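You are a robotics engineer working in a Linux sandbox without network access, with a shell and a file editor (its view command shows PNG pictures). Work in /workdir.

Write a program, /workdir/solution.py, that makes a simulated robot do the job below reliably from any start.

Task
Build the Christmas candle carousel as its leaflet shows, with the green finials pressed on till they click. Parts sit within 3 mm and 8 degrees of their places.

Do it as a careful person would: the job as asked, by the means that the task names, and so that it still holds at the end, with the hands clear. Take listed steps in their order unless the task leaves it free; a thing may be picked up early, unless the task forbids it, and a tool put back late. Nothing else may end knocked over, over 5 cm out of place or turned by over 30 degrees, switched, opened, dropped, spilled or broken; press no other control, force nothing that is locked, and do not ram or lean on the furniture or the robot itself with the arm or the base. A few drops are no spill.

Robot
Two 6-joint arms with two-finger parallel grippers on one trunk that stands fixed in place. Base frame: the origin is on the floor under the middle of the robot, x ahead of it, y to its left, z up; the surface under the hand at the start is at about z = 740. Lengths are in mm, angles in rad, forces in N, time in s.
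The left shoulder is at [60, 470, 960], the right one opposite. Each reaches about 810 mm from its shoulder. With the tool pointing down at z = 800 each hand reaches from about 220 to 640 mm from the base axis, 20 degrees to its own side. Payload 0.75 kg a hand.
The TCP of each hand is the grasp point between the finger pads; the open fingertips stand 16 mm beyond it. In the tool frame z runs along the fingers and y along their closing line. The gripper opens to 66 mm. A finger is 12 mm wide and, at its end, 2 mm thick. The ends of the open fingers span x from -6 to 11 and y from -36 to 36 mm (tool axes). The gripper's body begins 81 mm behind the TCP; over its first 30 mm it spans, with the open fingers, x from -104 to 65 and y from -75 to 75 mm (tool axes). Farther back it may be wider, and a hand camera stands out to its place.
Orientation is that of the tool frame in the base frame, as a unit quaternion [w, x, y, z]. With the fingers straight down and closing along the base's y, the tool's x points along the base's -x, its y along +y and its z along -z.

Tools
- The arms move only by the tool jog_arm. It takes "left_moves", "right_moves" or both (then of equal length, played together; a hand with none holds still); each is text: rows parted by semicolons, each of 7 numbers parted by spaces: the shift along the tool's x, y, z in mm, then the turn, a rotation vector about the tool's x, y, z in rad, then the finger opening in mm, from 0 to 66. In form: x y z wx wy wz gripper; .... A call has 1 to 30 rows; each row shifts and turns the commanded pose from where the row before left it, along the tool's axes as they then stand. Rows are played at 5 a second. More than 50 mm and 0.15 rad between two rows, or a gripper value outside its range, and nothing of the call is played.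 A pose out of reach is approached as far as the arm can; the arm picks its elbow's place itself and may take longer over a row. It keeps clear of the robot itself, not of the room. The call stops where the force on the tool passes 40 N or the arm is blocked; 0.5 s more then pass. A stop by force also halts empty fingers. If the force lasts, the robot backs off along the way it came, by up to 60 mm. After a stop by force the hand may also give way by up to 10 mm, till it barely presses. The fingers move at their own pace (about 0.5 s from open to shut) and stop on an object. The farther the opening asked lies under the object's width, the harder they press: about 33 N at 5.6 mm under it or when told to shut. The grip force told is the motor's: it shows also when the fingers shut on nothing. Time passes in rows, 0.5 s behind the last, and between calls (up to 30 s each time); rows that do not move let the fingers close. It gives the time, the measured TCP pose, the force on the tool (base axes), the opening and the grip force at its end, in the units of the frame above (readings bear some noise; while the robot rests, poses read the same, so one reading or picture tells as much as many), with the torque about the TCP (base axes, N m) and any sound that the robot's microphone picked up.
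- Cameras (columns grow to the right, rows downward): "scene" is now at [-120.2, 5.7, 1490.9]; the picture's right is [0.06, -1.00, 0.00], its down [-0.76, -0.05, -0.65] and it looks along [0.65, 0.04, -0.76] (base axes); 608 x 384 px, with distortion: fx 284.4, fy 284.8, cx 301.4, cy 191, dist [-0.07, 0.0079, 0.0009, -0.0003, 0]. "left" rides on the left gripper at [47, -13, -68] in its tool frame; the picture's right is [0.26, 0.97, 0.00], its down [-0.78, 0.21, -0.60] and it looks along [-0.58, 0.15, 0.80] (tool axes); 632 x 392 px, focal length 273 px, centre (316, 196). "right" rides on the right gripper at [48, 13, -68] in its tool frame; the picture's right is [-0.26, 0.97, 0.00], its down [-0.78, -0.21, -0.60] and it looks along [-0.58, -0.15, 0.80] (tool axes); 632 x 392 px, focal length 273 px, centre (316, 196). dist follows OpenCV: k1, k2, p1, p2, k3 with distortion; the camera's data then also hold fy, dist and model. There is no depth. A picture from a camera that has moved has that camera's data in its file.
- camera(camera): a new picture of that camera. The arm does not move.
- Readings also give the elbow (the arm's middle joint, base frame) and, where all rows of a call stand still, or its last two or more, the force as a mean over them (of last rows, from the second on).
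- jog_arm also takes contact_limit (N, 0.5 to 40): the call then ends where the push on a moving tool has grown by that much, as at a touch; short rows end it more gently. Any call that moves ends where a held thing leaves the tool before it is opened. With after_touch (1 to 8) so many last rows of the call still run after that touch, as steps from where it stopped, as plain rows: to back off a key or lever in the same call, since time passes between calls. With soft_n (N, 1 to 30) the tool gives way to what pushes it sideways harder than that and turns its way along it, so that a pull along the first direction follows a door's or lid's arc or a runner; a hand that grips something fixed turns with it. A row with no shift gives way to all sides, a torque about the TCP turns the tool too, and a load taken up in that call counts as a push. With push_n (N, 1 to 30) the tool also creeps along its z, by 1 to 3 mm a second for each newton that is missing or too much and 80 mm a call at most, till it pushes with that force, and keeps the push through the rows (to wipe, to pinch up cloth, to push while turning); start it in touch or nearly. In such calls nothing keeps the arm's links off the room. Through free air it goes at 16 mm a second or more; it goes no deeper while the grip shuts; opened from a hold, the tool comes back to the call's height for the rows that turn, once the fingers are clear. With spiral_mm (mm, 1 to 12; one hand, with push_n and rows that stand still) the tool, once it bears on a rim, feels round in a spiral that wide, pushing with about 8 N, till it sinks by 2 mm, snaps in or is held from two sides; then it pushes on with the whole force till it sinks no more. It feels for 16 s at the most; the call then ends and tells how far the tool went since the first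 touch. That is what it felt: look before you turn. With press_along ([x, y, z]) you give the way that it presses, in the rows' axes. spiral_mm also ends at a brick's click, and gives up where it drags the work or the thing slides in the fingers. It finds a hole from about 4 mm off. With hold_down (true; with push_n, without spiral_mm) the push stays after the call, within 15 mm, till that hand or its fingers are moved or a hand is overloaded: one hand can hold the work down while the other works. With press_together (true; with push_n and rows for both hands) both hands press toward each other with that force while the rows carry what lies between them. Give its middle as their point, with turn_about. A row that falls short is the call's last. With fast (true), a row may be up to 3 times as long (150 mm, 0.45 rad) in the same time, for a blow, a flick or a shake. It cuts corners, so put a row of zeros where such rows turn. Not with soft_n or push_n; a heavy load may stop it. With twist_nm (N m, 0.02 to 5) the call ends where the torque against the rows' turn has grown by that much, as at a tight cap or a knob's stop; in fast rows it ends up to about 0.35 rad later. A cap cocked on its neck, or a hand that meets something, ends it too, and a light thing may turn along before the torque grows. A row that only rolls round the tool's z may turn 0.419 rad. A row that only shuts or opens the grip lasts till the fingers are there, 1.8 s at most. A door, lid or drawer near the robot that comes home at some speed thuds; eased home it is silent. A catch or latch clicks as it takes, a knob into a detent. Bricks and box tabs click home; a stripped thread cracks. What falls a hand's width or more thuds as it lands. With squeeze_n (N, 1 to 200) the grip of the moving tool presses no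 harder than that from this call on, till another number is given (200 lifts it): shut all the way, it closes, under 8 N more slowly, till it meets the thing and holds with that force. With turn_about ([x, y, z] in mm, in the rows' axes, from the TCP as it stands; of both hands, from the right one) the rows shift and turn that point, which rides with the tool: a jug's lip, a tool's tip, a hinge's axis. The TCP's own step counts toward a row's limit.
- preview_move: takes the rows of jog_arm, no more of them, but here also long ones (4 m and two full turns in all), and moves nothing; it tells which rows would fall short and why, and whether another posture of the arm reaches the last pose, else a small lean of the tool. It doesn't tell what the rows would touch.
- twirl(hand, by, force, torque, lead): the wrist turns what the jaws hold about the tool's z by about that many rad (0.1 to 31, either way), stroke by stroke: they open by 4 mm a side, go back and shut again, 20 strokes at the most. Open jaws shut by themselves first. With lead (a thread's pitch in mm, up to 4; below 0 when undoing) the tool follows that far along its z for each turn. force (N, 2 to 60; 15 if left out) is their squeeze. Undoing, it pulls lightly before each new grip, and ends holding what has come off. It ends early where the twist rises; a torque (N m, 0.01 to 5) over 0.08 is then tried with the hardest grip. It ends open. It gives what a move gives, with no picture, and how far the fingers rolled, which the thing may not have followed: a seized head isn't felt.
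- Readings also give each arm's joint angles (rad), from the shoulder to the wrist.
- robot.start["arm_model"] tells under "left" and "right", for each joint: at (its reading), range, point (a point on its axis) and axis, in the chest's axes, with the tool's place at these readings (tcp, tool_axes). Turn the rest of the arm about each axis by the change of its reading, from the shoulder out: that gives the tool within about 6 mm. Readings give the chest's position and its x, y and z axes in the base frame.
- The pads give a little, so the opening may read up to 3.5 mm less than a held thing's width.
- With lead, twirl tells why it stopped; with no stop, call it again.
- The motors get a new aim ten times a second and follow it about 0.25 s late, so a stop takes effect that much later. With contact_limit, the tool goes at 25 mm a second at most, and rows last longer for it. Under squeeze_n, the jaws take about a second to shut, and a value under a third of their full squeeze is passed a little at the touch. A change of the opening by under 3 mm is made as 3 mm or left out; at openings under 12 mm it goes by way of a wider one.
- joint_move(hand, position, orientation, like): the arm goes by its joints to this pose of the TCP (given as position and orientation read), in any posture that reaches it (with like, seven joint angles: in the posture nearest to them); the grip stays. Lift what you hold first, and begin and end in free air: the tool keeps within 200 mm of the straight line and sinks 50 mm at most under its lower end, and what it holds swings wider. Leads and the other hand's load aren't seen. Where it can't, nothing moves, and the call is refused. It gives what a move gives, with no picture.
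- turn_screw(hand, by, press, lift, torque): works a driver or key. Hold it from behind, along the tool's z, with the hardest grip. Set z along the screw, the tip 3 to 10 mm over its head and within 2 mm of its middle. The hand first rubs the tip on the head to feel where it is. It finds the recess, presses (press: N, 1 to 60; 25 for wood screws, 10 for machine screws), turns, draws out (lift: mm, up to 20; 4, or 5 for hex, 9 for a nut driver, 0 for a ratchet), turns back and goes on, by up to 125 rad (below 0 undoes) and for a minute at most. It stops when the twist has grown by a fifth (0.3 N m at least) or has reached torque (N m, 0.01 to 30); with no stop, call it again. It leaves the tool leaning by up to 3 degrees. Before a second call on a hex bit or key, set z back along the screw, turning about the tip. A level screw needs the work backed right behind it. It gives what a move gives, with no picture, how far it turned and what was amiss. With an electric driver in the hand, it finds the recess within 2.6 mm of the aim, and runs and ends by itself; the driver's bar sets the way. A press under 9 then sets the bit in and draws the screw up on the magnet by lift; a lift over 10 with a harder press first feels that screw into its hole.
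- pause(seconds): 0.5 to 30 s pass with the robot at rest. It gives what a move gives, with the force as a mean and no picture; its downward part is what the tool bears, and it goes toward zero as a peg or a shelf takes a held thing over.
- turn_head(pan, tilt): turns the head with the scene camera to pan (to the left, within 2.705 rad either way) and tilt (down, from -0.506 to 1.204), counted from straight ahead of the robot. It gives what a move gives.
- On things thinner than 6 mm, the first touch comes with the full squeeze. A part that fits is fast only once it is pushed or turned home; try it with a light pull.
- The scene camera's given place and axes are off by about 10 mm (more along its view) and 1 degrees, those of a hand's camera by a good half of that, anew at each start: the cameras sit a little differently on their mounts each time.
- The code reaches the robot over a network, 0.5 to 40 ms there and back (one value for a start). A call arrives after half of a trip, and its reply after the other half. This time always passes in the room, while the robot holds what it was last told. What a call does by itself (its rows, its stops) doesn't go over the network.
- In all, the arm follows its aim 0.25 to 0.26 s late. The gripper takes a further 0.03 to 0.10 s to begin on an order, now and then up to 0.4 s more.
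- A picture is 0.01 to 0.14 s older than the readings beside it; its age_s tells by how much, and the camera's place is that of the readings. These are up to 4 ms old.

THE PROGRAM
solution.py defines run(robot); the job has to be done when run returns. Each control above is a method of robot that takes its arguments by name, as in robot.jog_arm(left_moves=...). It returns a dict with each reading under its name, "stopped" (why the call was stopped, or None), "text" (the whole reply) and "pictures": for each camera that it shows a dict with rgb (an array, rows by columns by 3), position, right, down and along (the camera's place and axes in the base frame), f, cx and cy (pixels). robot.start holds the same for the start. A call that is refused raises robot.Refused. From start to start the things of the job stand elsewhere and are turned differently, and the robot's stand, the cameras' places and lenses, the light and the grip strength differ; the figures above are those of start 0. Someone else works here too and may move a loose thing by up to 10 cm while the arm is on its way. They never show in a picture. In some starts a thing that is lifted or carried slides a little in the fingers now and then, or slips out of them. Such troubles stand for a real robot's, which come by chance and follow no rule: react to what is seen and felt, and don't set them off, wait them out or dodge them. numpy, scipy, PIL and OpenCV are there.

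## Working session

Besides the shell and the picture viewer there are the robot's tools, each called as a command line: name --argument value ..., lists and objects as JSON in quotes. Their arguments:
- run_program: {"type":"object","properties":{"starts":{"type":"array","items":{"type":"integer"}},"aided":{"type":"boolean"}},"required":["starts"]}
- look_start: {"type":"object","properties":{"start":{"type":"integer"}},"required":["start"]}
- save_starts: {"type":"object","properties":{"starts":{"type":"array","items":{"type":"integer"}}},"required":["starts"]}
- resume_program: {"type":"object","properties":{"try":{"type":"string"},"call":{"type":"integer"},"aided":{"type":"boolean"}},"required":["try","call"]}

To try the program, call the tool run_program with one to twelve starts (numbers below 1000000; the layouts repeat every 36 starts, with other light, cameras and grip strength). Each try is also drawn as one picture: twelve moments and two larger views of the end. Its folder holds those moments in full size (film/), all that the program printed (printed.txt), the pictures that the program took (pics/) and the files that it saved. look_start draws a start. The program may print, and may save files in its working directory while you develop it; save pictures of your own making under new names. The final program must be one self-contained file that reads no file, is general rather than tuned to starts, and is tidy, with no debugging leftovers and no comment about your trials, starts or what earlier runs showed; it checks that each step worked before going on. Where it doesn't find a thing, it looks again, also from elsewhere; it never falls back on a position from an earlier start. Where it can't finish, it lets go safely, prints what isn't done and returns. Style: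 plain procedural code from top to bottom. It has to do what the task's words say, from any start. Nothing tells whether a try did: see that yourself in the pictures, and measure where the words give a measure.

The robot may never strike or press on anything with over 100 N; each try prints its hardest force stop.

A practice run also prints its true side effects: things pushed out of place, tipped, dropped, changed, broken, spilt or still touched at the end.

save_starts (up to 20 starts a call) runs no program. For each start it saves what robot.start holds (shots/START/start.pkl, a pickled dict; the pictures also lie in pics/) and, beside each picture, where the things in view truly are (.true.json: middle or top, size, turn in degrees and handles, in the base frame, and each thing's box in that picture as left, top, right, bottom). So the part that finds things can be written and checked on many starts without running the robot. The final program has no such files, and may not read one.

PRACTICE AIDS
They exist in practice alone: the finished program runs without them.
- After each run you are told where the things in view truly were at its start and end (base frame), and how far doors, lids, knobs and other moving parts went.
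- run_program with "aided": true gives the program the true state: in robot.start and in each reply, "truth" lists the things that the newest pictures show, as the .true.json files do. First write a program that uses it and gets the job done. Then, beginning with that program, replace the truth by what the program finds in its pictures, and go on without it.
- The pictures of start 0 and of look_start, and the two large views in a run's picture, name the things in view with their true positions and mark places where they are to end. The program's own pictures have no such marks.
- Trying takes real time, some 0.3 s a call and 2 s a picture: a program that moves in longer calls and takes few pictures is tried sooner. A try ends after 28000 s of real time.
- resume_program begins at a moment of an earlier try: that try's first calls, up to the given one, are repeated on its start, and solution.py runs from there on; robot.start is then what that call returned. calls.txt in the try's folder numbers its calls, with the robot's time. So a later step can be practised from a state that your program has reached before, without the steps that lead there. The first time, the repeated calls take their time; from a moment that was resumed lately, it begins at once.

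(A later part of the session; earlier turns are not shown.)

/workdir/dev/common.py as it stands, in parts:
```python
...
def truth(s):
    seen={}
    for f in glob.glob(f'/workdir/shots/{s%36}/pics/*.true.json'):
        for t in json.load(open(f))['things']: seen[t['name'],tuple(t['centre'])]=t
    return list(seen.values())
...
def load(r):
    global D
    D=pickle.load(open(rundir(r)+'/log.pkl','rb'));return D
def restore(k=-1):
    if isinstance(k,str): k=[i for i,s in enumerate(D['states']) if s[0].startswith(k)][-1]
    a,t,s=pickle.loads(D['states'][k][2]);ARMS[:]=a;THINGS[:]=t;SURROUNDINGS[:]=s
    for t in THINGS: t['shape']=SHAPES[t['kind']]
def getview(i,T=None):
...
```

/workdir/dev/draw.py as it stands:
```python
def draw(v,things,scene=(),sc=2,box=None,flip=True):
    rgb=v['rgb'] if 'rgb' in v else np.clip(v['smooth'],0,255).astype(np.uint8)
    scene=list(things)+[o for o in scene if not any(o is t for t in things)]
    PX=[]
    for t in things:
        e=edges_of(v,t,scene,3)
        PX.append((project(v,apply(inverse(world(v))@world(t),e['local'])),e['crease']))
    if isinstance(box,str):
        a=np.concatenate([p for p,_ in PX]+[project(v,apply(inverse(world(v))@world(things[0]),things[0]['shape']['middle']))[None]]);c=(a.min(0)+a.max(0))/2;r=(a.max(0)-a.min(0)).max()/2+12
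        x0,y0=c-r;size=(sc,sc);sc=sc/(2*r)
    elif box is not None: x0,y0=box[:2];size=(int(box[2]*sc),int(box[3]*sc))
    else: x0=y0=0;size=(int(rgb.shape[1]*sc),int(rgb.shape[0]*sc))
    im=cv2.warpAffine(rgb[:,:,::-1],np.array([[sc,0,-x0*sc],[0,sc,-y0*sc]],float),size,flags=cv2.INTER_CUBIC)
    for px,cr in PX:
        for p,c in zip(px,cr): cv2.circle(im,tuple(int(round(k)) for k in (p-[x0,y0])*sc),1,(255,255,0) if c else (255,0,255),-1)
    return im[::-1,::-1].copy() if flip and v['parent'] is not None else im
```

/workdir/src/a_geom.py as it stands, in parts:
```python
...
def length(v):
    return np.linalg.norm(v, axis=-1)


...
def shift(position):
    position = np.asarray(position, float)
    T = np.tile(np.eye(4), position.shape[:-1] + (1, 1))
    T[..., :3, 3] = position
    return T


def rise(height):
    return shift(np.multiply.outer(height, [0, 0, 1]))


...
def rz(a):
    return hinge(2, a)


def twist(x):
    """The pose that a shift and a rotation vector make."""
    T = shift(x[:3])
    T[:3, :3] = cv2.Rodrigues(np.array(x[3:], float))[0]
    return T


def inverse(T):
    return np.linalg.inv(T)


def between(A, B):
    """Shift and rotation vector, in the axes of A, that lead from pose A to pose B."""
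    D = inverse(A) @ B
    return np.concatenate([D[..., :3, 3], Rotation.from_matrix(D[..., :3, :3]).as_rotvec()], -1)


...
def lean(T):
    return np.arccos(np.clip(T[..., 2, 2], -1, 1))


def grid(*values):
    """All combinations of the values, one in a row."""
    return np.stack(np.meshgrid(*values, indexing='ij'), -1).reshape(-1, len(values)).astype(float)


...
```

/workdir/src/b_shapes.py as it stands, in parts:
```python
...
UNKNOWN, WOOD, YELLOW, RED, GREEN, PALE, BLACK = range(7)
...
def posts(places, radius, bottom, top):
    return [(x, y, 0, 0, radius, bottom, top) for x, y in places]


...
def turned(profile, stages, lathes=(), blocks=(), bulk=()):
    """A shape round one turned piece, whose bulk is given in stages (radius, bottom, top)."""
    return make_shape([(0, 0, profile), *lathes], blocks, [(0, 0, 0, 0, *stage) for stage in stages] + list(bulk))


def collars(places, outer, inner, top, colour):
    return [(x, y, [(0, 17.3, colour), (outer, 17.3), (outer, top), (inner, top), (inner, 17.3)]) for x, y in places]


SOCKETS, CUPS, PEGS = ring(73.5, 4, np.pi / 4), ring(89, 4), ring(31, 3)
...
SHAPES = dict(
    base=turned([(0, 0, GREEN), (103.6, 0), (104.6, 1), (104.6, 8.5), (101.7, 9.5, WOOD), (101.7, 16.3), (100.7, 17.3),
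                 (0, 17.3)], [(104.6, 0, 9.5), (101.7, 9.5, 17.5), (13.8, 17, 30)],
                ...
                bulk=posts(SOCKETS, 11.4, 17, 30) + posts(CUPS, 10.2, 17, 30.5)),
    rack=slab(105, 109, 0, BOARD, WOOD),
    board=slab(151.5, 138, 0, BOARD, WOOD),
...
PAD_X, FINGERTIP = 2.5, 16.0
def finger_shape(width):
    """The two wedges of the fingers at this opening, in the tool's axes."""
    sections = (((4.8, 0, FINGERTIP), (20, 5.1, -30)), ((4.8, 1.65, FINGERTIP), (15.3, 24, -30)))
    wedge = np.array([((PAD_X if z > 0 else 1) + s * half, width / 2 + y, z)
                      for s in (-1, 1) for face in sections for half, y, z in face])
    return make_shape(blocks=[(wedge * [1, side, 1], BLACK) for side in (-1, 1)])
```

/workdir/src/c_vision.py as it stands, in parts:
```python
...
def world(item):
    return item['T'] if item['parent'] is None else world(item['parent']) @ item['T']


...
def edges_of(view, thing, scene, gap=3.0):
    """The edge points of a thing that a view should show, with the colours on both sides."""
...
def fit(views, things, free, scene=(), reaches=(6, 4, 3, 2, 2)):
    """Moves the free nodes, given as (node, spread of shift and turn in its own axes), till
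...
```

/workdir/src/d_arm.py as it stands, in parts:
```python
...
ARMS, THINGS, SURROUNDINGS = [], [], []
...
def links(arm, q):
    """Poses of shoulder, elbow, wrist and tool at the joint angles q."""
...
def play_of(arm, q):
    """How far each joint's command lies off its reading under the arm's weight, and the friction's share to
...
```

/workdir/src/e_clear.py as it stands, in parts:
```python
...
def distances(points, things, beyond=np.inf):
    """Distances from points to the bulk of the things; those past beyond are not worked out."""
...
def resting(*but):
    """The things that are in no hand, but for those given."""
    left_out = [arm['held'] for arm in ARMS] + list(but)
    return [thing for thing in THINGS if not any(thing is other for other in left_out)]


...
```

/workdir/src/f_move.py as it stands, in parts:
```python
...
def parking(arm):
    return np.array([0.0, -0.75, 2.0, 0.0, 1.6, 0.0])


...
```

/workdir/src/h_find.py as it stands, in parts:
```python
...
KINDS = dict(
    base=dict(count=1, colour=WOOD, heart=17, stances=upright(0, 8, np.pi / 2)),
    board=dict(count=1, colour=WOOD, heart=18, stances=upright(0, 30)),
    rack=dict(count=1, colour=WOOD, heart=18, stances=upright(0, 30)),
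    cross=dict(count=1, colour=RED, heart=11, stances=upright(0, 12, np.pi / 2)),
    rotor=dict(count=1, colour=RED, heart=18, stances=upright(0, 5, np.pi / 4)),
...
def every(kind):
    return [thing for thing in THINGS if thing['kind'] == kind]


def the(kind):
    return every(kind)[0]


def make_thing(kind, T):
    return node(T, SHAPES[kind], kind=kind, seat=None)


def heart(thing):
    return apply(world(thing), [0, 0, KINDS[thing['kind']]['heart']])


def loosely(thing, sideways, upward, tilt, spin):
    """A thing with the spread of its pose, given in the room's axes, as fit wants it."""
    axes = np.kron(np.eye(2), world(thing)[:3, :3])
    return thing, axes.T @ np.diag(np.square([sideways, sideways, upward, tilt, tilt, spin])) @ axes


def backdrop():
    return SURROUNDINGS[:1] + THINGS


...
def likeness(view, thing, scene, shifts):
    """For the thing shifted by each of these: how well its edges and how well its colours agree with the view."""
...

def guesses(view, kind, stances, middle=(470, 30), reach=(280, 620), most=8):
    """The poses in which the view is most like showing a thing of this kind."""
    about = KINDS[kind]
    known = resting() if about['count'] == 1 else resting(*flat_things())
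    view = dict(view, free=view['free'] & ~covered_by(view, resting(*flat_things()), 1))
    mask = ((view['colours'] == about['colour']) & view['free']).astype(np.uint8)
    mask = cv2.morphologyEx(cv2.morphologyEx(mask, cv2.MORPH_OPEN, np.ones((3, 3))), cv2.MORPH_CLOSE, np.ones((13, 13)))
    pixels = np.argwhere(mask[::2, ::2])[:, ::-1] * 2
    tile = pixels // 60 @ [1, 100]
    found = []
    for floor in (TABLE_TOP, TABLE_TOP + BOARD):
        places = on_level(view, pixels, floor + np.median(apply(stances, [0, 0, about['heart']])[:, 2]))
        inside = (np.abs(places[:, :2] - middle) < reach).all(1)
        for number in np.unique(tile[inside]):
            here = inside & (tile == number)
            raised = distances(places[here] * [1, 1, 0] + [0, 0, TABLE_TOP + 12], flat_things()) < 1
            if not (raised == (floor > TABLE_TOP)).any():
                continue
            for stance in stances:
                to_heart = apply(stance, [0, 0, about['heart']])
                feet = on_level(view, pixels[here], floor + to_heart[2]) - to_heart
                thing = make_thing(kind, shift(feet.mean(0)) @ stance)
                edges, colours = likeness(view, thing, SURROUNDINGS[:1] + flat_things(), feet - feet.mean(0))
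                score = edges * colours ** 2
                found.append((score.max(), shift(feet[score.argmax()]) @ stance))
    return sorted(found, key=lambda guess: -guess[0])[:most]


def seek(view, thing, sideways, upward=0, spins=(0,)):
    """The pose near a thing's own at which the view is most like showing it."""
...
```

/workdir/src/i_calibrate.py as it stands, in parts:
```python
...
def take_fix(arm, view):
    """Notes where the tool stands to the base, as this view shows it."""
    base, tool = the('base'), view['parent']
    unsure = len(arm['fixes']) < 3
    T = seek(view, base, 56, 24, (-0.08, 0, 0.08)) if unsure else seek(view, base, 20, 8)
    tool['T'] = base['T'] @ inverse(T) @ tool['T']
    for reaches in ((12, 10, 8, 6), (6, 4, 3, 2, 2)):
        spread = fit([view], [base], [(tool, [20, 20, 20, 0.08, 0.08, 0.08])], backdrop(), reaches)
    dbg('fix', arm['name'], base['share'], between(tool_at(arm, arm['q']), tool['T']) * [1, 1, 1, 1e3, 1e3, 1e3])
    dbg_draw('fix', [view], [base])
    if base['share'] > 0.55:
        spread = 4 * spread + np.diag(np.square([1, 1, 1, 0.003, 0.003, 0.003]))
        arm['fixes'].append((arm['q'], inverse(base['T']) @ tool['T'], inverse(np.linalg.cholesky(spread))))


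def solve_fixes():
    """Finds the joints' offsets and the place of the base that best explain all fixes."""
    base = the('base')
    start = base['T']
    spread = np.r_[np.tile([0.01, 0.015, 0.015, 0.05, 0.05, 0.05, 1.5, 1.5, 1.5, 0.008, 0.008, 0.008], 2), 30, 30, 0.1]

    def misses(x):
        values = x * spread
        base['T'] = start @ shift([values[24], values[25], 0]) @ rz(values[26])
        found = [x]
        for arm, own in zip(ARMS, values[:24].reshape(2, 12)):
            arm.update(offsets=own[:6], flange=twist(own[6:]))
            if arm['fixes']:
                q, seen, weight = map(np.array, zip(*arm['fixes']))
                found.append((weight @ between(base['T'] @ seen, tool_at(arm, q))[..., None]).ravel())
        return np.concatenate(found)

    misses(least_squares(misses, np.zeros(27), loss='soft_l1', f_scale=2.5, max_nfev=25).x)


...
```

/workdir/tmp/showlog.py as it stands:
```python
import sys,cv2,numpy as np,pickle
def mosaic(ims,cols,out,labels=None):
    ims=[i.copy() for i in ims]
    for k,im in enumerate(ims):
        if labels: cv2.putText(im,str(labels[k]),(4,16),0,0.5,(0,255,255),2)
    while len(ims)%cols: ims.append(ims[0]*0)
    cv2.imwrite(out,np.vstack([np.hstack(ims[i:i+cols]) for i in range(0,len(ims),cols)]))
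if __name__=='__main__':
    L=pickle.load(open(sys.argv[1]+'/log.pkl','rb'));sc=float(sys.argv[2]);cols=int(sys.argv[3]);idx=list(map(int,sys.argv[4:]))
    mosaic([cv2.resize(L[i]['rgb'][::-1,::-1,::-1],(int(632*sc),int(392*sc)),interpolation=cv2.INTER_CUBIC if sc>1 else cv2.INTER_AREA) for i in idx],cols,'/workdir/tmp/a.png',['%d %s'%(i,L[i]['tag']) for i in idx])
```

run_program --starts '[2,14,17,20,23,30,33,34]'

```text
start 2: the program ran to its end; ended at 76 s after 73 calls; force stops 0; side effects: none; picture: runs/011_start2/film.png
truly, at the start (base frame, mm): turned pillar middle [613.0, 376.0, 811.0], turned -91.0 degrees; carousel candle middle [559.0, 377.0, 782.0], turned -91.0 degrees; turned pillar middle [612.0, 322.0, 811.0], turned -91.0 degrees; carousel candle middle [558.0, 323.0, 782.0], turned -91.0 degrees; turned pillar middle [611.0, 268.0, 811.0], turned -91.0 degrees; carousel candle middle [558.0, 269.0, 782.0], turned -91.0 degrees; turned pillar middle [611.0, 214.0, 811.0], turned -91.0 degrees; carousel candle middle [557.0, 215.0, 782.0], turned -91.0 degrees; carol singer middle [386.0, 306.0, 749.0], turned -78.0 degrees; carol singer middle [587.0, 440.0, 749.0], turned -173.0 degrees; carol singer middle [412.0, 212.0, 765.0], turned 54.0 degrees; carousel platform middle [571.0, -149.0, 831.0], turned -88.0 degrees; red top cross middle [401.0, -175.0, 769.0], turned -88.0 degrees; wooden rotor middle [589.0, -350.0, 776.0], turned -169.0 degrees; green finial middle [410.0, 369.0, 748.0], turned 114.0 degrees; green finial middle [541.0, 428.0, 752.0], turned 154.0 degrees
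truly, at the end (base frame, mm): turned pillar middle [613.0, 376.0, 811.0], turned -91.0 degrees; carousel candle middle [559.0, 377.0, 782.0], turned -91.0 degrees; turned pillar middle [612.0, 322.0, 811.0], turned -91.0 degrees; carousel candle middle [558.0, 323.0, 782.0], turned -91.0 degrees; turned pillar middle [611.0, 268.0, 811.0], turned -91.0 degrees; carousel candle middle [558.0, 269.0, 782.0], turned -91.0 degrees; turned pillar middle [611.0, 214.0, 811.0], turned -91.0 degrees; carousel candle middle [557.0, 215.0, 782.0], turned -91.0 degrees; carol singer middle [386.0, 306.0, 749.0], turned -78.0 degrees; carol singer middle [587.0, 440.0, 749.0], turned -173.0 degrees; carol singer middle [412.0, 212.0, 765.0], turned 54.0 degrees; carousel platform middle [571.0, -149.0, 831.0], turned -88.0 degrees; red top cross middle [401.0, -175.0, 769.0], turned -88.0 degrees; wooden rotor middle [589.0, -350.0, 776.0], turned -169.0 degrees; green finial middle [410.0, 369.0, 748.0], turned 114.0 degrees; green finial middle [541.0, 428.0, 752.0], turned 154.0 degrees
[c73 v22] END calls 73 robot s 75.70 real 88.59 cpu 13.76

start 14: the program ran to its end; ended at 73 s after 69 calls; force stops 0; side effects: none; picture: runs/011_start14/film.png
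truly, at the start (base frame, mm): turned pillar middle [486.0, 336.0, 811.0], turned -90.0 degrees; carousel candle middle [432.0, 336.0, 782.0], turned -90.0 degrees; turned pillar middle [486.0, 282.0, 811.0], turned -90.0 degrees; carousel candle middle [432.0, 282.0, 782.0], turned -90.0 degrees; turned pillar middle [486.0, 228.0, 811.0], turned -90.0 degrees; carousel candle middle [432.0, 228.0, 782.0], turned -90.0 degrees; turned pillar middle [486.0, 174.0, 811.0], turned -90.0 degrees; carousel candle middle [432.0, 174.0, 782.0], turned -90.0 degrees; carol singer middle [391.0, 116.0, 759.0], turned 40.0 degrees; carol singer middle [400.0, 237.0, 783.0], turned -3.0 degrees; carol singer middle [371.0, 300.0, 783.0], turned 167.0 degrees; carousel platform middle [492.0, -213.0, 831.0], turned -81.0 degrees; red top cross middle [294.0, -254.0, 769.0], turned 22.0 degrees; wooden rotor middle [423.0, -419.0, 776.0], turned -81.0 degrees; green finial middle [372.0, 373.0, 748.0], turned 87.0 degrees; green finial middle [342.0, 250.0, 766.0], turned 35.0 degrees
truly, at the end (base frame, mm): turned pillar middle [486.0, 336.0, 811.0], turned -90.0 degrees; carousel candle middle [432.0, 336.0, 782.0], turned -90.0 degrees; turned pillar middle [486.0, 282.0, 811.0], turned -90.0 degrees; carousel candle middle [432.0, 282.0, 782.0], turned -90.0 degrees; turned pillar middle [486.0, 228.0, 811.0], turned -90.0 degrees; carousel candle middle [432.0, 228.0, 782.0], turned -90.0 degrees; turned pillar middle [486.0, 174.0, 811.0], turned -90.0 degrees; carousel candle middle [432.0, 174.0, 782.0], turned -90.0 degrees; carol singer middle [391.0, 116.0, 759.0], turned 40.0 degrees; carol singer middle [400.0, 237.0, 783.0], turned -3.0 degrees; carol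 singer middle [371.0, 300.0, 783.0], turned 167.0 degrees; carousel platform middle [492.0, -213.0, 831.0], turned -81.0 degrees; red top cross middle [294.0, -254.0, 769.0], turned 22.0 degrees; wooden rotor middle [423.0, -419.0, 776.0], turned -81.0 degrees; green finial middle [372.0, 373.0, 748.0], turned 87.0 degrees; green finial middle [342.0, 250.0, 766.0], turned 35.0 degrees
[c69 v22] END calls 69 robot s 72.60 real 79.83 cpu 11.56

start 17: the program ran to its end; ended at 75 s after 69 calls; force stops 0; side effects: none; picture: runs/011_start17/film.png
truly, at the start (base frame, mm): turned pillar middle [486.0, 336.0, 811.0], turned -90.0 degrees; carousel candle middle [432.0, 336.0, 782.0], turned -90.0 degrees; turned pillar middle [486.0, 282.0, 811.0], turned -90.0 degrees; carousel candle middle [432.0, 282.0, 782.0], turned -90.0 degrees; turned pillar middle [486.0, 228.0, 811.0], turned -90.0 degrees; carousel candle middle [432.0, 228.0, 782.0], turned -90.0 degrees; turned pillar middle [486.0, 174.0, 811.0], turned -90.0 degrees; carousel candle middle [432.0, 174.0, 782.0], turned -90.0 degrees; carol singer middle [388.0, 276.0, 783.0], turned 58.0 degrees; carol singer middle [265.0, 163.0, 749.0], turned -98.0 degrees; carol singer middle [379.0, 219.0, 783.0], turned -157.0 degrees; carousel platform middle [482.0, -199.0, 831.0], turned -85.0 degrees; red top cross middle [315.0, -234.0, 769.0], turned -85.0 degrees; wooden rotor middle [472.0, -382.0, 777.0], turned 6.0 degrees; green finial middle [296.0, 404.0, 748.0], turned 86.0 degrees; green finial middle [411.0, 119.0, 754.0], turned -109.0 degrees
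truly, at the end (base frame, mm): turned pillar middle [486.0, 336.0, 811.0], turned -90.0 degrees; carousel candle middle [432.0, 336.0, 782.0], turned -90.0 degrees; turned pillar middle [486.0, 282.0, 811.0], turned -90.0 degrees; carousel candle middle [432.0, 282.0, 782.0], turned -90.0 degrees; turned pillar middle [486.0, 228.0, 811.0], turned -90.0 degrees; carousel candle middle [432.0, 228.0, 782.0], turned -90.0 degrees; turned pillar middle [486.0, 174.0, 811.0], turned -90.0 degrees; carousel candle middle [432.0, 174.0, 782.0], turned -90.0 degrees; carol singer middle [388.0, 276.0, 783.0], turned 58.0 degrees; carol singer middle [265.0, 163.0, 749.0], turned -98.0 degrees; carol singer middle [379.0, 219.0, 783.0], turned -157.0 degrees; carousel platform middle [482.0, -199.0, 831.0], turned -85.0 degrees; red top cross middle [315.0, -234.0, 769.0], turned -85.0 degrees; wooden rotor middle [472.0, -382.0, 777.0], turned 6.0 degrees; green finial middle [296.0, 404.0, 748.0], turned 86.0 degrees; green finial middle [411.0, 119.0, 754.0], turned -109.0 degrees
[c69 v22] END calls 69 robot s 75.20 real 85.36 cpu 12.33

start 20: the program ran to its end; ended at 75 s after 70 calls; force stops 0; side effects: none; picture: runs/011_start20/film.png
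truly, at the start (base frame, mm): turned pillar middle [524.0, 436.0, 811.0], turned -91.0 degrees; carousel candle middle [470.0, 437.0, 782.0], turned -91.0 degrees; turned pillar middle [524.0, 382.0, 811.0], turned -91.0 degrees; carousel candle middle [470.0, 383.0, 782.0], turned -91.0 degrees; turned pillar middle [523.0, 328.0, 811.0], turned -91.0 degrees; carousel candle middle [469.0, 329.0, 782.0], turned -91.0 degrees; turned pillar middle [522.0, 274.0, 811.0], turned -91.0 degrees; carousel candle middle [468.0, 275.0, 782.0], turned -91.0 degrees; carol singer middle [590.0, 323.0, 749.0], turned 93.0 degrees; carol singer middle [298.0, 280.0, 749.0], turned 101.0 degrees; carol singer middle [446.0, 224.0, 749.0], turned 130.0 degrees; carousel platform middle [558.0, -111.0, 831.0], turned -96.0 degrees; red top cross middle [355.0, -98.0, 769.0], turned -166.0 degrees; wooden rotor middle [508.0, -245.0, 776.0], turned -96.0 degrees; green finial middle [293.0, 472.0, 748.0], turned -88.0 degrees; green finial middle [400.0, 311.0, 766.0], turned -89.0 degrees
truly, at the end (base frame, mm): turned pillar middle [524.0, 436.0, 811.0], turned -91.0 degrees; carousel candle middle [470.0, 437.0, 782.0], turned -91.0 degrees; turned pillar middle [524.0, 382.0, 811.0], turned -91.0 degrees; carousel candle middle [470.0, 383.0, 782.0], turned -91.0 degrees; turned pillar middle [523.0, 328.0, 811.0], turned -91.0 degrees; carousel candle middle [469.0, 329.0, 782.0], turned -91.0 degrees; turned pillar middle [522.0, 274.0, 811.0], turned -91.0 degrees; carousel candle middle [468.0, 275.0, 782.0], turned -91.0 degrees; carol singer middle [590.0, 323.0, 749.0], turned 93.0 degrees; carol singer middle [298.0, 280.0, 749.0], turned 101.0 degrees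; carol singer middle [446.0, 224.0, 749.0], turned 130.0 degrees; carousel platform middle [558.0, -111.0, 831.0], turned -96.0 degrees; red top cross middle [355.0, -98.0, 769.0], turned -166.0 degrees; wooden rotor middle [508.0, -245.0, 776.0], turned -96.0 degrees; green finial middle [293.0, 472.0, 748.0], turned -88.0 degrees; green finial middle [400.0, 311.0, 766.0], turned -89.0 degrees
[c70 v22] END calls 70 robot s 75.40 real 85.13 cpu 13.56

start 23: the program ran to its end; ended at 73 s after 70 calls; force stops 0; side effects: none; picture: runs/011_start23/film.png
truly, at the start (base frame, mm): turned pillar middle [541.0, 286.0, 811.0], turned -90.0 degrees; carousel candle middle [487.0, 286.0, 782.0], turned -90.0 degrees; turned pillar middle [542.0, 232.0, 811.0], turned -90.0 degrees; carousel candle middle [488.0, 232.0, 782.0], turned -90.0 degrees; turned pillar middle [542.0, 178.0, 811.0], turned -90.0 degrees; carousel candle middle [488.0, 178.0, 782.0], turned -90.0 degrees; turned pillar middle [542.0, 124.0, 811.0], turned -90.0 degrees; carousel candle middle [488.0, 124.0, 782.0], turned -90.0 degrees; carol singer middle [574.0, 278.0, 766.0], turned 103.0 degrees; carol singer middle [316.0, 155.0, 749.0], turned -103.0 degrees; carol singer middle [385.0, 257.0, 783.0], turned 3.0 degrees; carousel platform middle [535.0, -271.0, 831.0], turned -86.0 degrees; red top cross middle [367.0, -303.0, 769.0], turned -86.0 degrees; wooden rotor middle [510.0, -411.0, 776.0], turned -86.0 degrees; green finial middle [293.0, 306.0, 748.0], turned -175.0 degrees; green finial middle [360.0, 200.0, 766.0], turned -167.0 degrees
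truly, at the end (base frame, mm): turned pillar middle [541.0, 286.0, 811.0], turned -90.0 degrees; carousel candle middle [487.0, 286.0, 782.0], turned -90.0 degrees; turned pillar middle [542.0, 232.0, 811.0], turned -90.0 degrees; carousel candle middle [488.0, 232.0, 782.0], turned -90.0 degrees; turned pillar middle [542.0, 178.0, 811.0], turned -90.0 degrees; carousel candle middle [488.0, 178.0, 782.0], turned -90.0 degrees; turned pillar middle [542.0, 124.0, 811.0], turned -90.0 degrees; carousel candle middle [488.0, 124.0, 782.0], turned -90.0 degrees; carol singer middle [574.0, 278.0, 766.0], turned 103.0 degrees; carol singer middle [316.0, 155.0, 749.0], turned -103.0 degrees; carol singer middle [385.0, 257.0, 783.0], turned 3.0 degrees; carousel platform middle [535.0, -271.0, 831.0], turned -86.0 degrees; red top cross middle [367.0, -303.0, 769.0], turned -86.0 degrees; wooden rotor middle [510.0, -411.0, 776.0], turned -86.0 degrees; green finial middle [293.0, 306.0, 748.0], turned -175.0 degrees; green finial middle [360.0, 200.0, 766.0], turned -167.0 degrees
[c70 v22] END calls 70 robot s 73.50 real 83.45 cpu 12.36

start 30: the program ran to its end; ended at 73 s after 69 calls; force stops 0; side effects: none; picture: runs/011_start30/film.png
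truly, at the start (base frame, mm): turned pillar middle [536.0, 286.0, 811.0], turned -90.0 degrees; carousel candle middle [482.0, 286.0, 782.0], turned -90.0 degrees; turned pillar middle [536.0, 232.0, 811.0], turned -90.0 degrees; carousel candle middle [482.0, 232.0, 782.0], turned -90.0 degrees; turned pillar middle [536.0, 178.0, 811.0], turned -90.0 degrees; carousel candle middle [482.0, 178.0, 782.0], turned -90.0 degrees; turned pillar middle [536.0, 124.0, 811.0], turned -90.0 degrees; carousel candle middle [482.0, 124.0, 782.0], turned -90.0 degrees; carol singer middle [450.0, 213.0, 783.0], turned -144.0 degrees; carol singer middle [385.0, 145.0, 783.0], turned 66.0 degrees; carol singer middle [361.0, 103.0, 783.0], turned -13.0 degrees; carousel platform middle [530.0, -260.0, 831.0], turned -90.0 degrees; red top cross middle [360.0, -281.0, 769.0], turned -90.0 degrees; wooden rotor middle [496.0, -398.0, 776.0], turned -90.0 degrees; green finial middle [307.0, 316.0, 748.0], turned 160.0 degrees; green finial middle [560.0, 78.0, 748.0], turned -109.0 degrees
truly, at the end (base frame, mm): turned pillar middle [536.0, 286.0, 811.0], turned -90.0 degrees; carousel candle middle [482.0, 286.0, 782.0], turned -90.0 degrees; turned pillar middle [536.0, 232.0, 811.0], turned -90.0 degrees; carousel candle middle [482.0, 232.0, 782.0], turned -90.0 degrees; turned pillar middle [536.0, 178.0, 811.0], turned -90.0 degrees; carousel candle middle [482.0, 178.0, 782.0], turned -90.0 degrees; turned pillar middle [536.0, 124.0, 811.0], turned -90.0 degrees; carousel candle middle [482.0, 124.0, 782.0], turned -90.0 degrees; carol singer middle [450.0, 213.0, 783.0], turned -144.0 degrees; carol singer middle [385.0, 145.0, 783.0], turned 66.0 degrees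; carol singer middle [361.0, 103.0, 783.0], turned -13.0 degrees; carousel platform middle [530.0, -260.0, 831.0], turned -90.0 degrees; red top cross middle [360.0, -281.0, 769.0], turned -90.0 degrees; wooden rotor middle [496.0, -398.0, 776.0], turned -90.0 degrees; green finial middle [307.0, 316.0, 748.0], turned 160.0 degrees; green finial middle [560.0, 78.0, 748.0], turned -109.0 degrees
[c69 v22] END calls 69 robot s 73.20 real 86.37 cpu 12.64

start 33: the program ran to its end; ended at 75 s after 72 calls; force stops 0; side effects: none; picture: runs/011_start33/film.png
truly, at the start (base frame, mm): turned pillar middle [586.0, 386.0, 811.0], turned -90.0 degrees; carousel candle middle [532.0, 386.0, 782.0], turned -90.0 degrees; turned pillar middle [586.0, 332.0, 811.0], turned -90.0 degrees; carousel candle middle [532.0, 332.0, 782.0], turned -90.0 degrees; turned pillar middle [586.0, 278.0, 811.0], turned -90.0 degrees; carousel candle middle [532.0, 278.0, 782.0], turned -90.0 degrees; turned pillar middle [586.0, 224.0, 811.0], turned -90.0 degrees; carousel candle middle [532.0, 224.0, 782.0], turned -90.0 degrees; carol singer middle [623.0, 208.0, 765.0], turned 142.0 degrees; carol singer middle [438.0, 265.0, 783.0], turned -128.0 degrees; carol singer middle [480.0, 224.0, 783.0], turned -78.0 degrees; carousel platform middle [597.0, -136.0, 831.0], turned -91.0 degrees; red top cross middle [427.0, -154.0, 769.0], turned -91.0 degrees; wooden rotor middle [561.0, -274.0, 776.0], turned -91.0 degrees; green finial middle [411.0, 486.0, 748.0], turned 99.0 degrees; green finial middle [513.0, 184.0, 748.0], turned -82.0 degrees
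truly, at the end (base frame, mm): turned pillar middle [586.0, 386.0, 811.0], turned -90.0 degrees; carousel candle middle [532.0, 386.0, 782.0], turned -90.0 degrees; turned pillar middle [586.0, 332.0, 811.0], turned -90.0 degrees; carousel candle middle [532.0, 332.0, 782.0], turned -90.0 degrees; turned pillar middle [586.0, 278.0, 811.0], turned -90.0 degrees; carousel candle middle [532.0, 278.0, 782.0], turned -90.0 degrees; turned pillar middle [586.0, 224.0, 811.0], turned -90.0 degrees; carousel candle middle [532.0, 224.0, 782.0], turned -90.0 degrees; carol singer middle [623.0, 208.0, 765.0], turned 142.0 degrees; carol singer middle [438.0, 265.0, 783.0], turned -128.0 degrees; carol singer middle [480.0, 224.0, 783.0], turned -78.0 degrees; carousel platform middle [597.0, -136.0, 831.0], turned -91.0 degrees; red top cross middle [427.0, -154.0, 769.0], turned -91.0 degrees; wooden rotor middle [561.0, -274.0, 776.0], turned -91.0 degrees; green finial middle [411.0, 486.0, 748.0], turned 99.0 degrees; green finial middle [513.0, 184.0, 748.0], turned -82.0 degrees
[c72 v22] END calls 72 robot s 74.90 real 88.57 cpu 14.65

start 34: the program ran to its end; ended at 72 s after 69 calls; force stops 0; side effects: none; picture: runs/011_start34/film.png
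truly, at the start (base frame, mm): turned pillar middle [586.0, 336.0, 811.0], turned -90.0 degrees; carousel candle middle [532.0, 336.0, 782.0], turned -90.0 degrees; turned pillar middle [586.0, 282.0, 811.0], turned -90.0 degrees; carousel candle middle [532.0, 282.0, 782.0], turned -90.0 degrees; turned pillar middle [586.0, 228.0, 811.0], turned -90.0 degrees; carousel candle middle [532.0, 228.0, 782.0], turned -90.0 degrees; turned pillar middle [586.0, 174.0, 811.0], turned -90.0 degrees; carousel candle middle [532.0, 174.0, 782.0], turned -90.0 degrees; carol singer middle [489.0, 285.0, 783.0], turned 108.0 degrees; carol singer middle [479.0, 165.0, 783.0], turned -72.0 degrees; carol singer middle [641.0, 182.0, 749.0], turned -132.0 degrees; carousel platform middle [582.0, -205.0, 831.0], turned -92.0 degrees; red top cross middle [411.0, -220.0, 769.0], turned -92.0 degrees; wooden rotor middle [557.0, -409.0, 776.0], turned 168.0 degrees; green finial middle [367.0, 344.0, 748.0], turned -72.0 degrees; green finial middle [528.0, 377.0, 752.0], turned 58.0 degrees
truly, at the end (base frame, mm): turned pillar middle [586.0, 336.0, 811.0], turned -90.0 degrees; carousel candle middle [532.0, 336.0, 782.0], turned -90.0 degrees; turned pillar middle [586.0, 282.0, 811.0], turned -90.0 degrees; carousel candle middle [532.0, 282.0, 782.0], turned -90.0 degrees; turned pillar middle [586.0, 228.0, 811.0], turned -90.0 degrees; carousel candle middle [532.0, 228.0, 782.0], turned -90.0 degrees; turned pillar middle [586.0, 174.0, 811.0], turned -90.0 degrees; carousel candle middle [532.0, 174.0, 782.0], turned -90.0 degrees; carol singer middle [489.0, 285.0, 783.0], turned 108.0 degrees; carol singer middle [479.0, 165.0, 783.0], turned -72.0 degrees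; carol singer middle [641.0, 182.0, 749.0], turned -132.0 degrees; carousel platform middle [582.0, -205.0, 831.0], turned -92.0 degrees; red top cross middle [411.0, -220.0, 769.0], turned -92.0 degrees; wooden rotor middle [557.0, -409.0, 776.0], turned 168.0 degrees; green finial middle [367.0, 344.0, 748.0], turned -72.0 degrees; green finial middle [528.0, 377.0, 752.0], turned 58.0 degrees
[c69 v22] END calls 69 robot s 72.30 real 82.21 cpu 13.96
```

```bash
cd /workdir && export OMP_NUM_THREADS=1; grep -h -E "mount|offsets|REFUS|STOP|route|JOG" runs/011*/log.txt | cut -d']' -f2- | cut -c1-150; cat > dev/t_cal.py <<'E'
from common import *
data=[]
for s in (1,2,14,17,20,23,30,33,34):
    load(('10_' if s==1 else '11_')+str(s));restore();data.append((s,[dict(a) for a in ARMS],the('base')['T']))
def torque(arm,q):
    sag,_=play_of(arm,q);return -(sag*1000-[0,-4.3,0,0,-.3,0])/np.array([1,2.85,1.45,13,6,1])
def model(arm,q,x,t,d):
    q=q+x[:6]+x[12:18]*t+x[18:24]*d+x[24:30]*np.tanh(t/0.05)+x[36:42]*(q-[0,.6,1.5,0,.7,0])
    S=shift(arm['shoulder']);return S@twist(x[30:36])@inverse(S)@links(arm,q)[3]@twist(x[6:12])
base=np.r_[0.01,0.015,0.015,0.05,0.05,0.05,1.5,1.5,1.5,0.008,0.008,0.008,np.zeros(30)]
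def ev(sig,show=False):
    tot=0;X=[];R=[];B=[]
    use=np.nonzero(sig)[0];n=len(use)
    for s,arms,B0 in data:
        pre=[]
        for a in arms:
            q,seen,w=map(np.array,zip(*a['fixes']));pre.append((a,q,seen,np.array([torque(a,k) for k in q]),np.sign(np.diff(np.r_[[parking(a)],q],axis=0))))
        def res(y):
            Bt=B0@shift([y[-3]*30,y[-2]*30,0])@rz(y[-1]*.1);o=[]
            for k,(a,q,seen,t,d) in enumerate(pre):
                x=np.zeros(len(sig));x[use]=y[k*n:k*n+n]*sig[use]
                o.append((between(Bt,model(a,q,x,t,d)@inverse(seen))/[.7,.7,.7,.002,.002,.002]).ravel())
            return np.concatenate(o+[y])
        r=least_squares(res,np.zeros(2*n+3),max_nfev=6);tot+=r.cost+0.5*np.linalg.slogdet(r.jac.T@r.jac)[1];X+=[r.x[:n]*sig[use],r.x[n:2*n]*sig[use]];R.append(r.fun[:72]);B.append(B0[:2,3]+r.x[-3:-1]*30)
    X=np.array(X)
    print(round(tot),np.reshape(R,(-1,6)).std(0)*[.7,.7,.7,2,2,2],'mean',X.mean(0)[12:]*1e3,'sd',X.std(0)[12:]*1e3)
    if show: print(X.mean(0)[:12]*1e3,X.std(0)[:12]*1e3,np.round(B).astype(int).tolist())
ev(base,True)
for name,k,v in (('comp',12,[0,.003,.003,.02,.02,0]),('dir',18,[.003]*6),('gravplay',24,[0,0,0,.01,.01,0]),('shoulder',30,[3,3,3,.005,.005,.005]),('gain',36,[.01]*6)):
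    s=base.copy();s[k:k+6]=v;print(name,end=' ');ev(s)
E
python3 dev/t_cal.py
```

```text
 mount left [ -3.39  -0.18   8.17 -19.72   7.87   1.32] 0.68
 offsets left [ -0.01   8.15  -1.91 -17.26  44.32  -8.48] [ 0.41 -0.09  0.51 -0.    0.01 -0.  ] [423.25   5.93 740.  ]
 mount right [ -0.85   5.21 -13.52   0.64   1.29 -12.44] 0.56
 offsets right [  2.4    4.08   3.54   0.25  11.22 -13.91] [ 0.94  0.23  1.15 -0.    0.01 -0.  ] [429.26  10.82 740.  ]
 mount left [ -4.96   7.3   -4.1  -27.06   1.45  -6.87] 0.51
 offsets left [  0.     4.5    1.6  -10.36 -26.25  68.43] [ 0.43 -0.24  0.75  0.    0.01  0.  ] [437.69   6.83 740.01]
 mount right [  3.59   0.91  -2.28 -14.38  -1.97  -3.53] 0.60
 offsets right [ 13.93   8.94   0.94 -54.46 -16.24  10.75] [ 0.13  0.28  0.38 -0.    0.01  0.  ] [438.11   6.6  740.01]
 mount left [ 6.65 -3.12  4.8  -9.55  5.01  5.02] 0.59
 offsets left [ -0.     2.97   1.85 -17.    14.32  28.91] [ 0.57 -0.31  0.01  0.    0.01  0.  ] [528.54  56.51 740.  ]
 mount right [  4.45   4.6   15.22 -13.77   0.16  -1.42] 0.66
 offsets right [  2.08   4.69   7.07 -15.82  16.79 -44.4 ] [ 0.94  0.35 -0.02 -0.    0.01 -0.  ] [529.91  57.71 740.  ]
 mount left [ -8.51  -8.06  -5.08 -15.32   7.41   6.54] 0.57
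 offsets left [ 0.07 11.22 -4.99 15.48 12.49 37.8 ] [ 0.2  -0.08  1.15  0.    0.01  0.  ] [485.14 113.1  740.01]
 mount right [  3.42   4.85   4.32 -25.59   1.74   7.49] 0.55
 offsets right [-28.19   5.5   -3.42  86.49   4.37  88.01] [ 0.32 -0.89  0.03  0.    0.    0.  ] [484.41 113.39 740.01]
 mount left [ -2.95   8.05  -9.05 -11.19   0.74 -13.87] 0.65
 offsets left [  0.02   5.4   -5.11 -57.3   -7.1  -11.44] [-0.08 -0.13  0.93 -0.    0.01 -0.  ] [478.04 -51.51 740.  ]
 mount right [ -5.57   1.69  -6.48 -20.41  -6.13  14.58] 0.54
 offsets right [ 19.08   4.79   6.04 -83.25   5.54 -21.63] [ 0.1   0.24  0.96  0.    0.   -0.  ] [485.06 -46.61 740.  ]
 mount left [  5.5   -0.22  -6.67 -16.82   0.15  -2.08] 0.61
 offsets left [ -0.01   2.63  -2.11   3.34  23.54 -11.76] [ 0.24 -0.43  0.24  0.    0.01 -0.  ] [481.51 -39.52 740.  ]
 mount right [ -1.35   2.29   3.51 -15.7   -2.74  -5.46] 0.61
 offsets right [-9.85  4.07 -3.13 45.81 -3.63 20.6 ] [ 0.19  0.1   1.41 -0.    0.01  0.  ] [484.35 -35.92 740.  ]
 mount left [ -4.46 -10.16   4.62 -17.28   5.19  -6.72] 0.57
 offsets left [ 0.    8.65 -1.13 54.92 22.52  5.26] [-0.11 -0.33  0.63  0.    0.01  0.  ] [538.03  69.66 740.  ]
 mount right [ -0.96   1.54   3.22 -14.01  -0.19  -1.24] 0.58
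 offsets right [-21.16   0.77  -2.95  81.86  -4.34  37.02] [ 0.13 -0.66  0.4  -0.01  0.    0.  ] [533.69  65.31 740.  ]
 mount left [ -2.74   0.29   1.98 -19.26  10.94   3.47] 0.66
 offsets left [ -0.     7.88  -6.61  24.01 -22.69 -25.25] [ 0.12  0.02  0.92  0.    0.01 -0.  ] [544.19  13.59 740.  ]
 mount right [ -7.57   4.17  -2.22 -13.05  -2.42  -3.93] 0.57
 offsets right [-7.02  8.04 -7.36 12.3  -7.63 12.27] [-0.2  -0.04  0.37 -0.    0.01  0.  ] [539.64   9.32 740.  ]
756 [0.34 0.4  0.43 1.17 1.25 1.04] mean [] sd []
[   0.99    6.59   -3.96    0.8     5.09   10.8    77.23   27.26 1532.49    0.83    7.87    0.28] [  13.71    4.71    5.85   45.29   20.11   34.67  794.94  713.09 1118.31    4.67    4.45    0.89] [[484, 114], [531, 58], [430, 11], [439, 6], [486, 114], [486, -47], [486, -36], [535, 65], [541, 9]]
comp 784 [0.33 0.37 0.39 0.95 1.04 1.02] mean [-0.2  -0.25  5.09 -2.89] sd [0.51 0.66 5.96 8.17]
dir 877 [0.31 0.32 0.37 1.03 1.02 0.93] mean [-0.44 -0.29 -0.43 -0.19 -0.04  0.28] sd [0.62 0.5  0.87 0.67 0.52 0.65]
gravplay 788 [0.33 0.38 0.42 1.04 1.11 1.01] mean [ 0.86 -0.6 ] sd [1.09 1.88]
shoulder 741 [0.3  0.34 0.36 0.9  1.03 0.83] mean [    1.33    -0.73 -2024.6     -0.38     0.28     0.15] sd [1338.39  934.94 1362.61    2.64    3.01    2.08]
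gain 809 [0.33 0.36 0.34 0.84 0.94 0.82] mean [-3.33 -2.16 -0.09 -0.22  2.26  1.06] sd [3.03 3.29 4.14 3.74 2.67 2.51]
```

```bash
cd /workdir && export OMP_NUM_THREADS=1; python3 - <<'E'
s=open('src/b_shapes.py').read()
s=s.replace("(PAD_X if z > 0 else 1)","(PAD_X if z > 0 else 0.5)")
i=s.index("    base=turned");j=s.index("    rack=slab")
s=s[:i]+'''    base=turned([(0, 0, GREEN), (103.6, 0), (104.6, 2), (104.6, 9.5), (101.7, 10.5, WOOD), (101.7, 17.3), (100.7, 18.3),
                 (0, 18.3)], [(104.6, 0, 10.5), (101.7, 10.5, 18.3), (13.8, 18, 31)],
                collars([(0, 0)], 13.75, 4.2, 31.1, YELLOW) + collars(SOCKETS, 11.4, 5.25, 31.1, WOOD)
                + collars(CUPS, 10.2, 8.25, 31.5, YELLOW),
                bulk=posts(SOCKETS, 11.4, 18, 31) + posts(CUPS, 10.2, 18, 31.5)),
'''+s[j:]
s=s.replace("[(0, 17.3, colour), (outer, 17.3), (outer, top), (inner, top), (inner, 17.3)]","[(0, 18.3, colour), (outer, 18.3), (outer, top), (inner, top), (inner, 18.3)]")
open('src/b_shapes.py','w').write(s)
s=open('src/i_calibrate.py').read()
s=s.replace("np.tile([0.01, 0.015, 0.015, 0.05, 0.05, 0.05, 1.5, 1.5, 1.5, 0.008, 0.008, 0.008], 2)","np.tile([0.025, 0.012, 0.012, 0.06, 0.04, 0.05, 1, 1, 1.5, 0.006, 0.006, 0.006], 2)").replace("[1, 1, 1, 0.003, 0.003, 0.003]","[0.6, 0.6, 0.6, 0.002, 0.002, 0.002]").replace("4 * spread +","spread +")
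open('src/i_calibrate.py','w').write(s)
E
cat >> src/h_find.py <<'E'


def support(views, thing):
    """How well, from 0 to 1, the views bear out that the thing is where it is thought to be."""
    scene = [thing] + [other for other in backdrop() if other is not thing]
    shifts = grid(*[(-1.2, 0, 1.2)] * 3)
    total, weights = 0.0, 0.3
    for view in views:
        weight = min(len(edges_of(view, thing, scene, 5.0)['local']) / 40, 2)
        edges, colours = likeness(view, thing, scene, shifts)
        total, weights = total + weight * (edges * colours ** 2).max(), weights + weight
    return total / weights


def best_views(views, thing, count):
    scene = [thing] + [other for other in backdrop() if other is not thing]
    return sorted(views, key=lambda view: -len(edges_of(view, thing, scene, 5.0)['local']))[:count]


def refine(views, thing):
    """Fits a resting thing to the views."""
    tilt = 0.02 if lean(world(thing)) < 0.2 else 0.15
    fit(views, [thing], [loosely(thing, 6, 1 + 15 * tilt, tilt, 0.3)], backdrop(), (6, 4, 3, 2))


def missing(kind):
    return KINDS[kind]['count'] - len(every(kind))


def spot(view, views, kind, stances, **where):
    """Adds the missing things of a kind that this view shows and all the views bear out."""
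    found = []
    for score, T in guesses(view, kind, stances, **where):
        thing = make_thing(kind, T)
        if score > 0.17 and sum(length(heart(thing) - heart(other)) < 20 for _, other in found) < 4:
            refine([view], thing)
            refine(best_views(views, thing, 3), thing)
            found.append((support(best_views(views, thing, 5), thing), thing))
    for score, thing in sorted(found, key=lambda entry: -entry[0]):
        if distances(heart(thing), resting()) > 3:
            dbg('spot', view['id'], kind, heart(thing).round(), np.degrees(lean(thing['T'])).round(), score)
            if score > 0.33 and missing(kind):
                THINGS.append(thing)
E
sed -i 's/reach=(280, 620), most=8)/reach=(280, 620), most=60)/' src/h_find.py
cat > dev/t_find.py <<'E'
from common import *
def dbg(*a):
    if a[0]=='spot': L.append(a)
def prep(s):
    load(('10_' if s==1 else '11_')+str(s));restore()
    for a in ARMS: a['fixes']=[(q,rise(1.0)@T,w*1.5) for q,T,w in a['fixes']]
    solve_fixes()
    return [getview(i,'cal') for i in range(1,len(common.D['views'])) if common.D['views'][i]['call']!=common.D['views'][min(i+1,len(common.D['views'])-1)]['call']-1]
import common;common.dbg=dbg
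if __name__=='__main__':
  for s in map(int,sys.argv[1:]):
    L=[];V=prep(s);t0=time.time()
    for k in('rack','board'):
        t=the(k);v=best_views(V,t,1)[0];t['T']=seek(v,t,40,0,(-.04,0,.04));fit(best_views(V,t,6),[t],[loosely(t,10,1,.002,.1)],backdrop(),(8,6,4,3))
        print(k,t['T'][:3,3],round(t['share'],2),end=' ')
    print(the('base')['T'][:3,3])
    for kind in list(KINDS)[3:]:
        t1=time.time();order=(V[-2:]+V[-8:-2]) if KINDS[kind]['count']==1 else [V[9]]+V[6:9]+V[10:-8]+V[:6]
        for n,v in enumerate(order):
            if missing(kind): spot(v,V,kind,KINDS[kind]['stances'])
        tr=[t for t in truth(s) if kind in t['name']];out=[]
        for a in L:
            if a[2]==kind:
                d=min(np.hypot(*(a[3][:2]-t['centre'][:2])) for t in tr)
                out.append('%.2f'%a[5] if d<16 else '[%.2f v%d %d,%d,%d|%d]'%(a[5],a[1],*a[3],a[4]) if a[5]>.2 else '')
        print(s,kind,'MISSING'*missing(kind),' '.join(o for o in out if o),'%.0fs'%(time.time()-t1))
    pickle.dump((ARMS,THINGS,SURROUNDINGS),open(f'/workdir/tmp/world{s}.pkl','wb'))
E
cd dev; (python3 t_find.py 1 2 > ../tmp/o1 2>&1 & python3 t_find.py 14 34 > ../tmp/o2 2>&1; wait; cat ../tmp/o1 ../tmp/o2)
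```

```text
rack [449.88 355.93 739.52] 0.33 board [ 449.15 -183.42  739.77] 0.56 [482.26 112.41 740.  ]
1 cross MISSING  1s
1 rotor MISSING 0.28 0.21 0.20 0.19 0.17 0.16 0.12 0.28 0.28 0.16 0.13 5s
1 platform  0.53 1s
1 candle  0.54 0.31 0.28 [0.27 v11 603,324,763|0] [0.24 v11 497,500,763|0] 0.18 0.18 0.18 0.18 0.17 0.15 0.00 0.58 0.36 0.35 [0.33 v8 390,190,763|1] [0.30 v8 736,241,763|0] 0.29 0.28 [0.24 v8 569,269,781|2] [0.24 v8 485,500,763|0] [0.24 v8 732,317,763|1] [0.24 v8 567,477,782|1] [0.24 v8 636,223,763|1] [0.24 v8 574,475,763|0] [0.24 v8 744,236,763|0] [0.23 v8 567,335,782|2] [0.21 v8 495,515,761|0] 4s
1 pillar  0.68 0.66 0.64 [0.24 v11 565,318,815|0] [0.24 v11 563,382,815|0] [0.22 v11 480,396,833|1] [0.21 v11 439,367,832|1] 0.62 [0.24 v8 498,299,832|1] [0.23 v8 474,351,834|2] [0.20 v8 464,561,815|1] [0.20 v8 446,397,831|0] 4s
1 singer MISSINGMISSING [0.53 v12 566,224,747|91] 0.16 0.15 0.14 0.15 0.11 3s
1 finial MISSINGMISSING [0.40 v11 459,226,746|99] [0.51 v8 384,213,748|96] 0.33 0.32 0.29 0.24 0.32 0.25 0.25 0.24 0.32 0.32 0.07 0.06 2s
rack [527.38 291.41 738.38] 0.53 board [ 471.07 -233.21  739.69] 0.69 [529.88  57.89 740.  ]
2 cross  0.57 1s
2 rotor MISSING 0.25 0.25 0.19 0.14 0.13 1s
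2 platform  0.54 0.12 1s
2 candle  0.71 0.69 0.50 0.47 0.44 0.43 [0.35 v11 649,273,763|0] [0.34 v11 651,277,763|1] [0.32 v11 549,412,763|0] [0.32 v11 558,428,763|1] [0.32 v11 636,276,781|2] [0.29 v11 760,253,763|1] [0.28 v11 749,149,763|1] [0.27 v11 540,404,781|1] [0.27 v11 680,118,763|0] [0.25 v11 566,201,763|0] [0.25 v11 549,426,763|1] [0.25 v11 658,465,763|0] [0.25 v11 715,280,763|0] [0.24 v11 689,356,763|1] [0.24 v11 649,206,763|1] [0.24 v11 636,284,781|0] [0.24 v11 665,474,763|1] [0.23 v11 668,127,763|0] [0.22 v11 490,497,763|0] [0.22 v11 630,215,781|1] 2s
2 pillar  0.63 0.62 0.56 [0.39 v11 627,262,815|0] [0.28 v11 546,282,833|1] [0.26 v11 631,324,814|1] [0.25 v11 526,289,833|1] [0.25 v11 629,486,814|1] [0.23 v11 578,487,814|1] [0.23 v11 528,152,814|3] [0.22 v11 577,496,814|1] [0.22 v11 536,248,833|1] [0.22 v11 638,494,814|2] [0.21 v11 512,292,832|0] [0.21 v11 515,285,830|1] [0.21 v11 521,245,831|2] [0.21 v11 625,477,814|2] [0.20 v11 590,516,814|1] [0.20 v11 483,275,833|2] [0.20 v11 530,146,814|0] 3s
2 singer MISSING 0.61 0.61 3s
2 finial  0.56 [0.41 v11 521,302,765|96] [0.40 v8 472,268,765|92] 0.39 2s
rack [398.9  255.07 738.73] 0.34 board [ 406.3  -306.34  738.35] 0.58 [429.55  11.16 740.  ]
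14 cross  0.49 1s
14 rotor  0.42 1s
14 platform  0.52 0.13 0s
14 candle  0.63 0.59 0.56 0.54 [0.38 v11 441,386,762|0] [0.36 v11 438,353,763|1] [0.35 v11 531,243,763|2] [0.32 v11 554,244,763|0] [0.31 v11 514,243,782|2] [0.30 v11 565,204,763|0] [0.29 v11 564,205,764|1] [0.29 v11 541,207,781|1] [0.27 v11 692,63,763|0] [0.27 v11 729,-35,762|0] [0.25 v11 528,316,782|0] [0.24 v11 745,218,763|0] [0.23 v11 561,118,763|0] [0.20 v11 681,165,763|1] 0.17 2s
14 pillar  0.69 0.65 0.63 0.41 0.33 [0.27 v11 500,290,815|1] [0.24 v11 479,440,815|1] [0.23 v11 408,201,832|2] [0.22 v11 426,193,832|2] 3s
14 singer  0.63 0.41 0.34 2s
14 finial  [0.65 v11 478,407,748|99] 0.24 0.47 0.41 [0.38 v8 318,175,767|0] 0.15 0.15 0.15 2s
rack [508.49 253.84 738.08] 0.35 board [ 487.31 -281.5   739.64] 0.69 [539.4    8.84 740.  ]
34 cross  0.69 1s
34 rotor  0.46 0s
34 platform  0.52 1s
34 candle  [0.33 v11 558,375,763|0] [0.28 v11 506,504,763|0] [0.28 v11 517,383,763|0] [0.26 v11 509,509,763|0] [0.26 v11 500,373,781|0] [0.25 v11 652,334,763|0] [0.24 v11 637,236,780|1] [0.24 v11 637,332,781|1] [0.22 v11 493,369,781|0] [0.21 v11 665,228,762|0] [0.34 v8 630,271,781|2] [0.27 v8 521,386,763|0] [0.26 v8 662,236,763|0] [0.25 v8 395,288,781|1] [0.24 v8 394,213,782|1] [0.22 v8 572,135,781|3] [0.22 v8 508,372,763|0] [0.22 v8 672,-65,762|0] [0.22 v8 672,-65,762|0] [0.22 v8 675,156,764|0] [0.21 v8 618,88,781|0] [0.20 v8 631,237,781|1] [0.32 v9 669,184,763|0] [0.30 v9 690,233,763|0] [0.30 v9 668,184,763|0] [0.30 v9 651,372,781|0] [0.27 v9 663,385,763|0] [0.26 v9 522,387,763|0] [0.26 v9 644,148,780|1] [0.26 v9 581,121,781|1] [0.25 v9 512,375,763|0] [0.24 v9 640,337,763|0] [0.23 v9 732,17,763|0] [0.22 v9 590,116,763|0] [0.22 v9 666,144,763|0] 0.21 [0.21 v9 511,373,781|1] 0.21 [0.20 v9 631,257,781|0] [0.20 v9 672,142,763|1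] 0.14 0.09 [0.35 v10 674,184,763|0] [0.33 v10 715,227,763|0] [0.32 v10 628,300,781|0] [0.26 v10 680,149,763|0] [0.25 v10 652,334,763|0] [0.24 v10 501,375,763|0] [0.24 v10 509,373,763|0] [0.22 v10 607,374,762|0] [0.22 v10 501,370,763|0] [0.22 v10 493,373,763|0] [0.20 v10 502,472,762|1] 0.10 8s
34 pillar  0.74 0.68 0.67 0.67 [0.35 v11 471,53,814|1] [0.30 v11 479,60,814|1] [0.27 v11 482,59,831|3] [0.25 v11 480,86,814|2] [0.24 v11 473,79,832|1] [0.23 v11 629,221,814|1] [0.23 v11 479,215,832|1] [0.22 v11 465,73,832|1] [0.22 v11 477,264,831|2] [0.21 v11 523,456,815|2] [0.21 v11 520,458,815|1] [0.20 v11 521,194,832|1] [0.20 v11 455,219,833|2] 3s
34 singer MISSING 0.33 0.06 0.06 0.43 0.21 0.33 0.22 0.03 4s
34 finial MISSINGMISSINGMISSINGMISSING [0.24 v7 409,172,766|99] 1s
```

```bash
cd /workdir/dev && export OMP_NUM_THREADS=1; cat > t_col.py <<'E'
from common import *
PAL=np.array([(255,0,255),(60,130,190),(0,220,255),(0,0,255),(0,200,0),(220,220,220),(0,0,0)],np.uint8)
ims=[]
for a in sys.argv[1:]:
    r,i=a.split(':');load(r);v=getview(int(i))
    ims+=[cv2.resize(m[::-1,::-1],None,fx=.6,fy=.6,interpolation=k) for m,k in((v['rgb'][:,:,::-1],3),(PAL[v['colours']],0))]
mosaic(ims,4,'/workdir/tmp/a.png')
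E
python3 t_col.py 11_34:8 11_34:11 10_1:20 10_1:8 11_2:21 11_2:11 11_17:11 11_20:11 11_23:11 11_30:11 11_33:11 11_14:11
```

```text
(no output)
```

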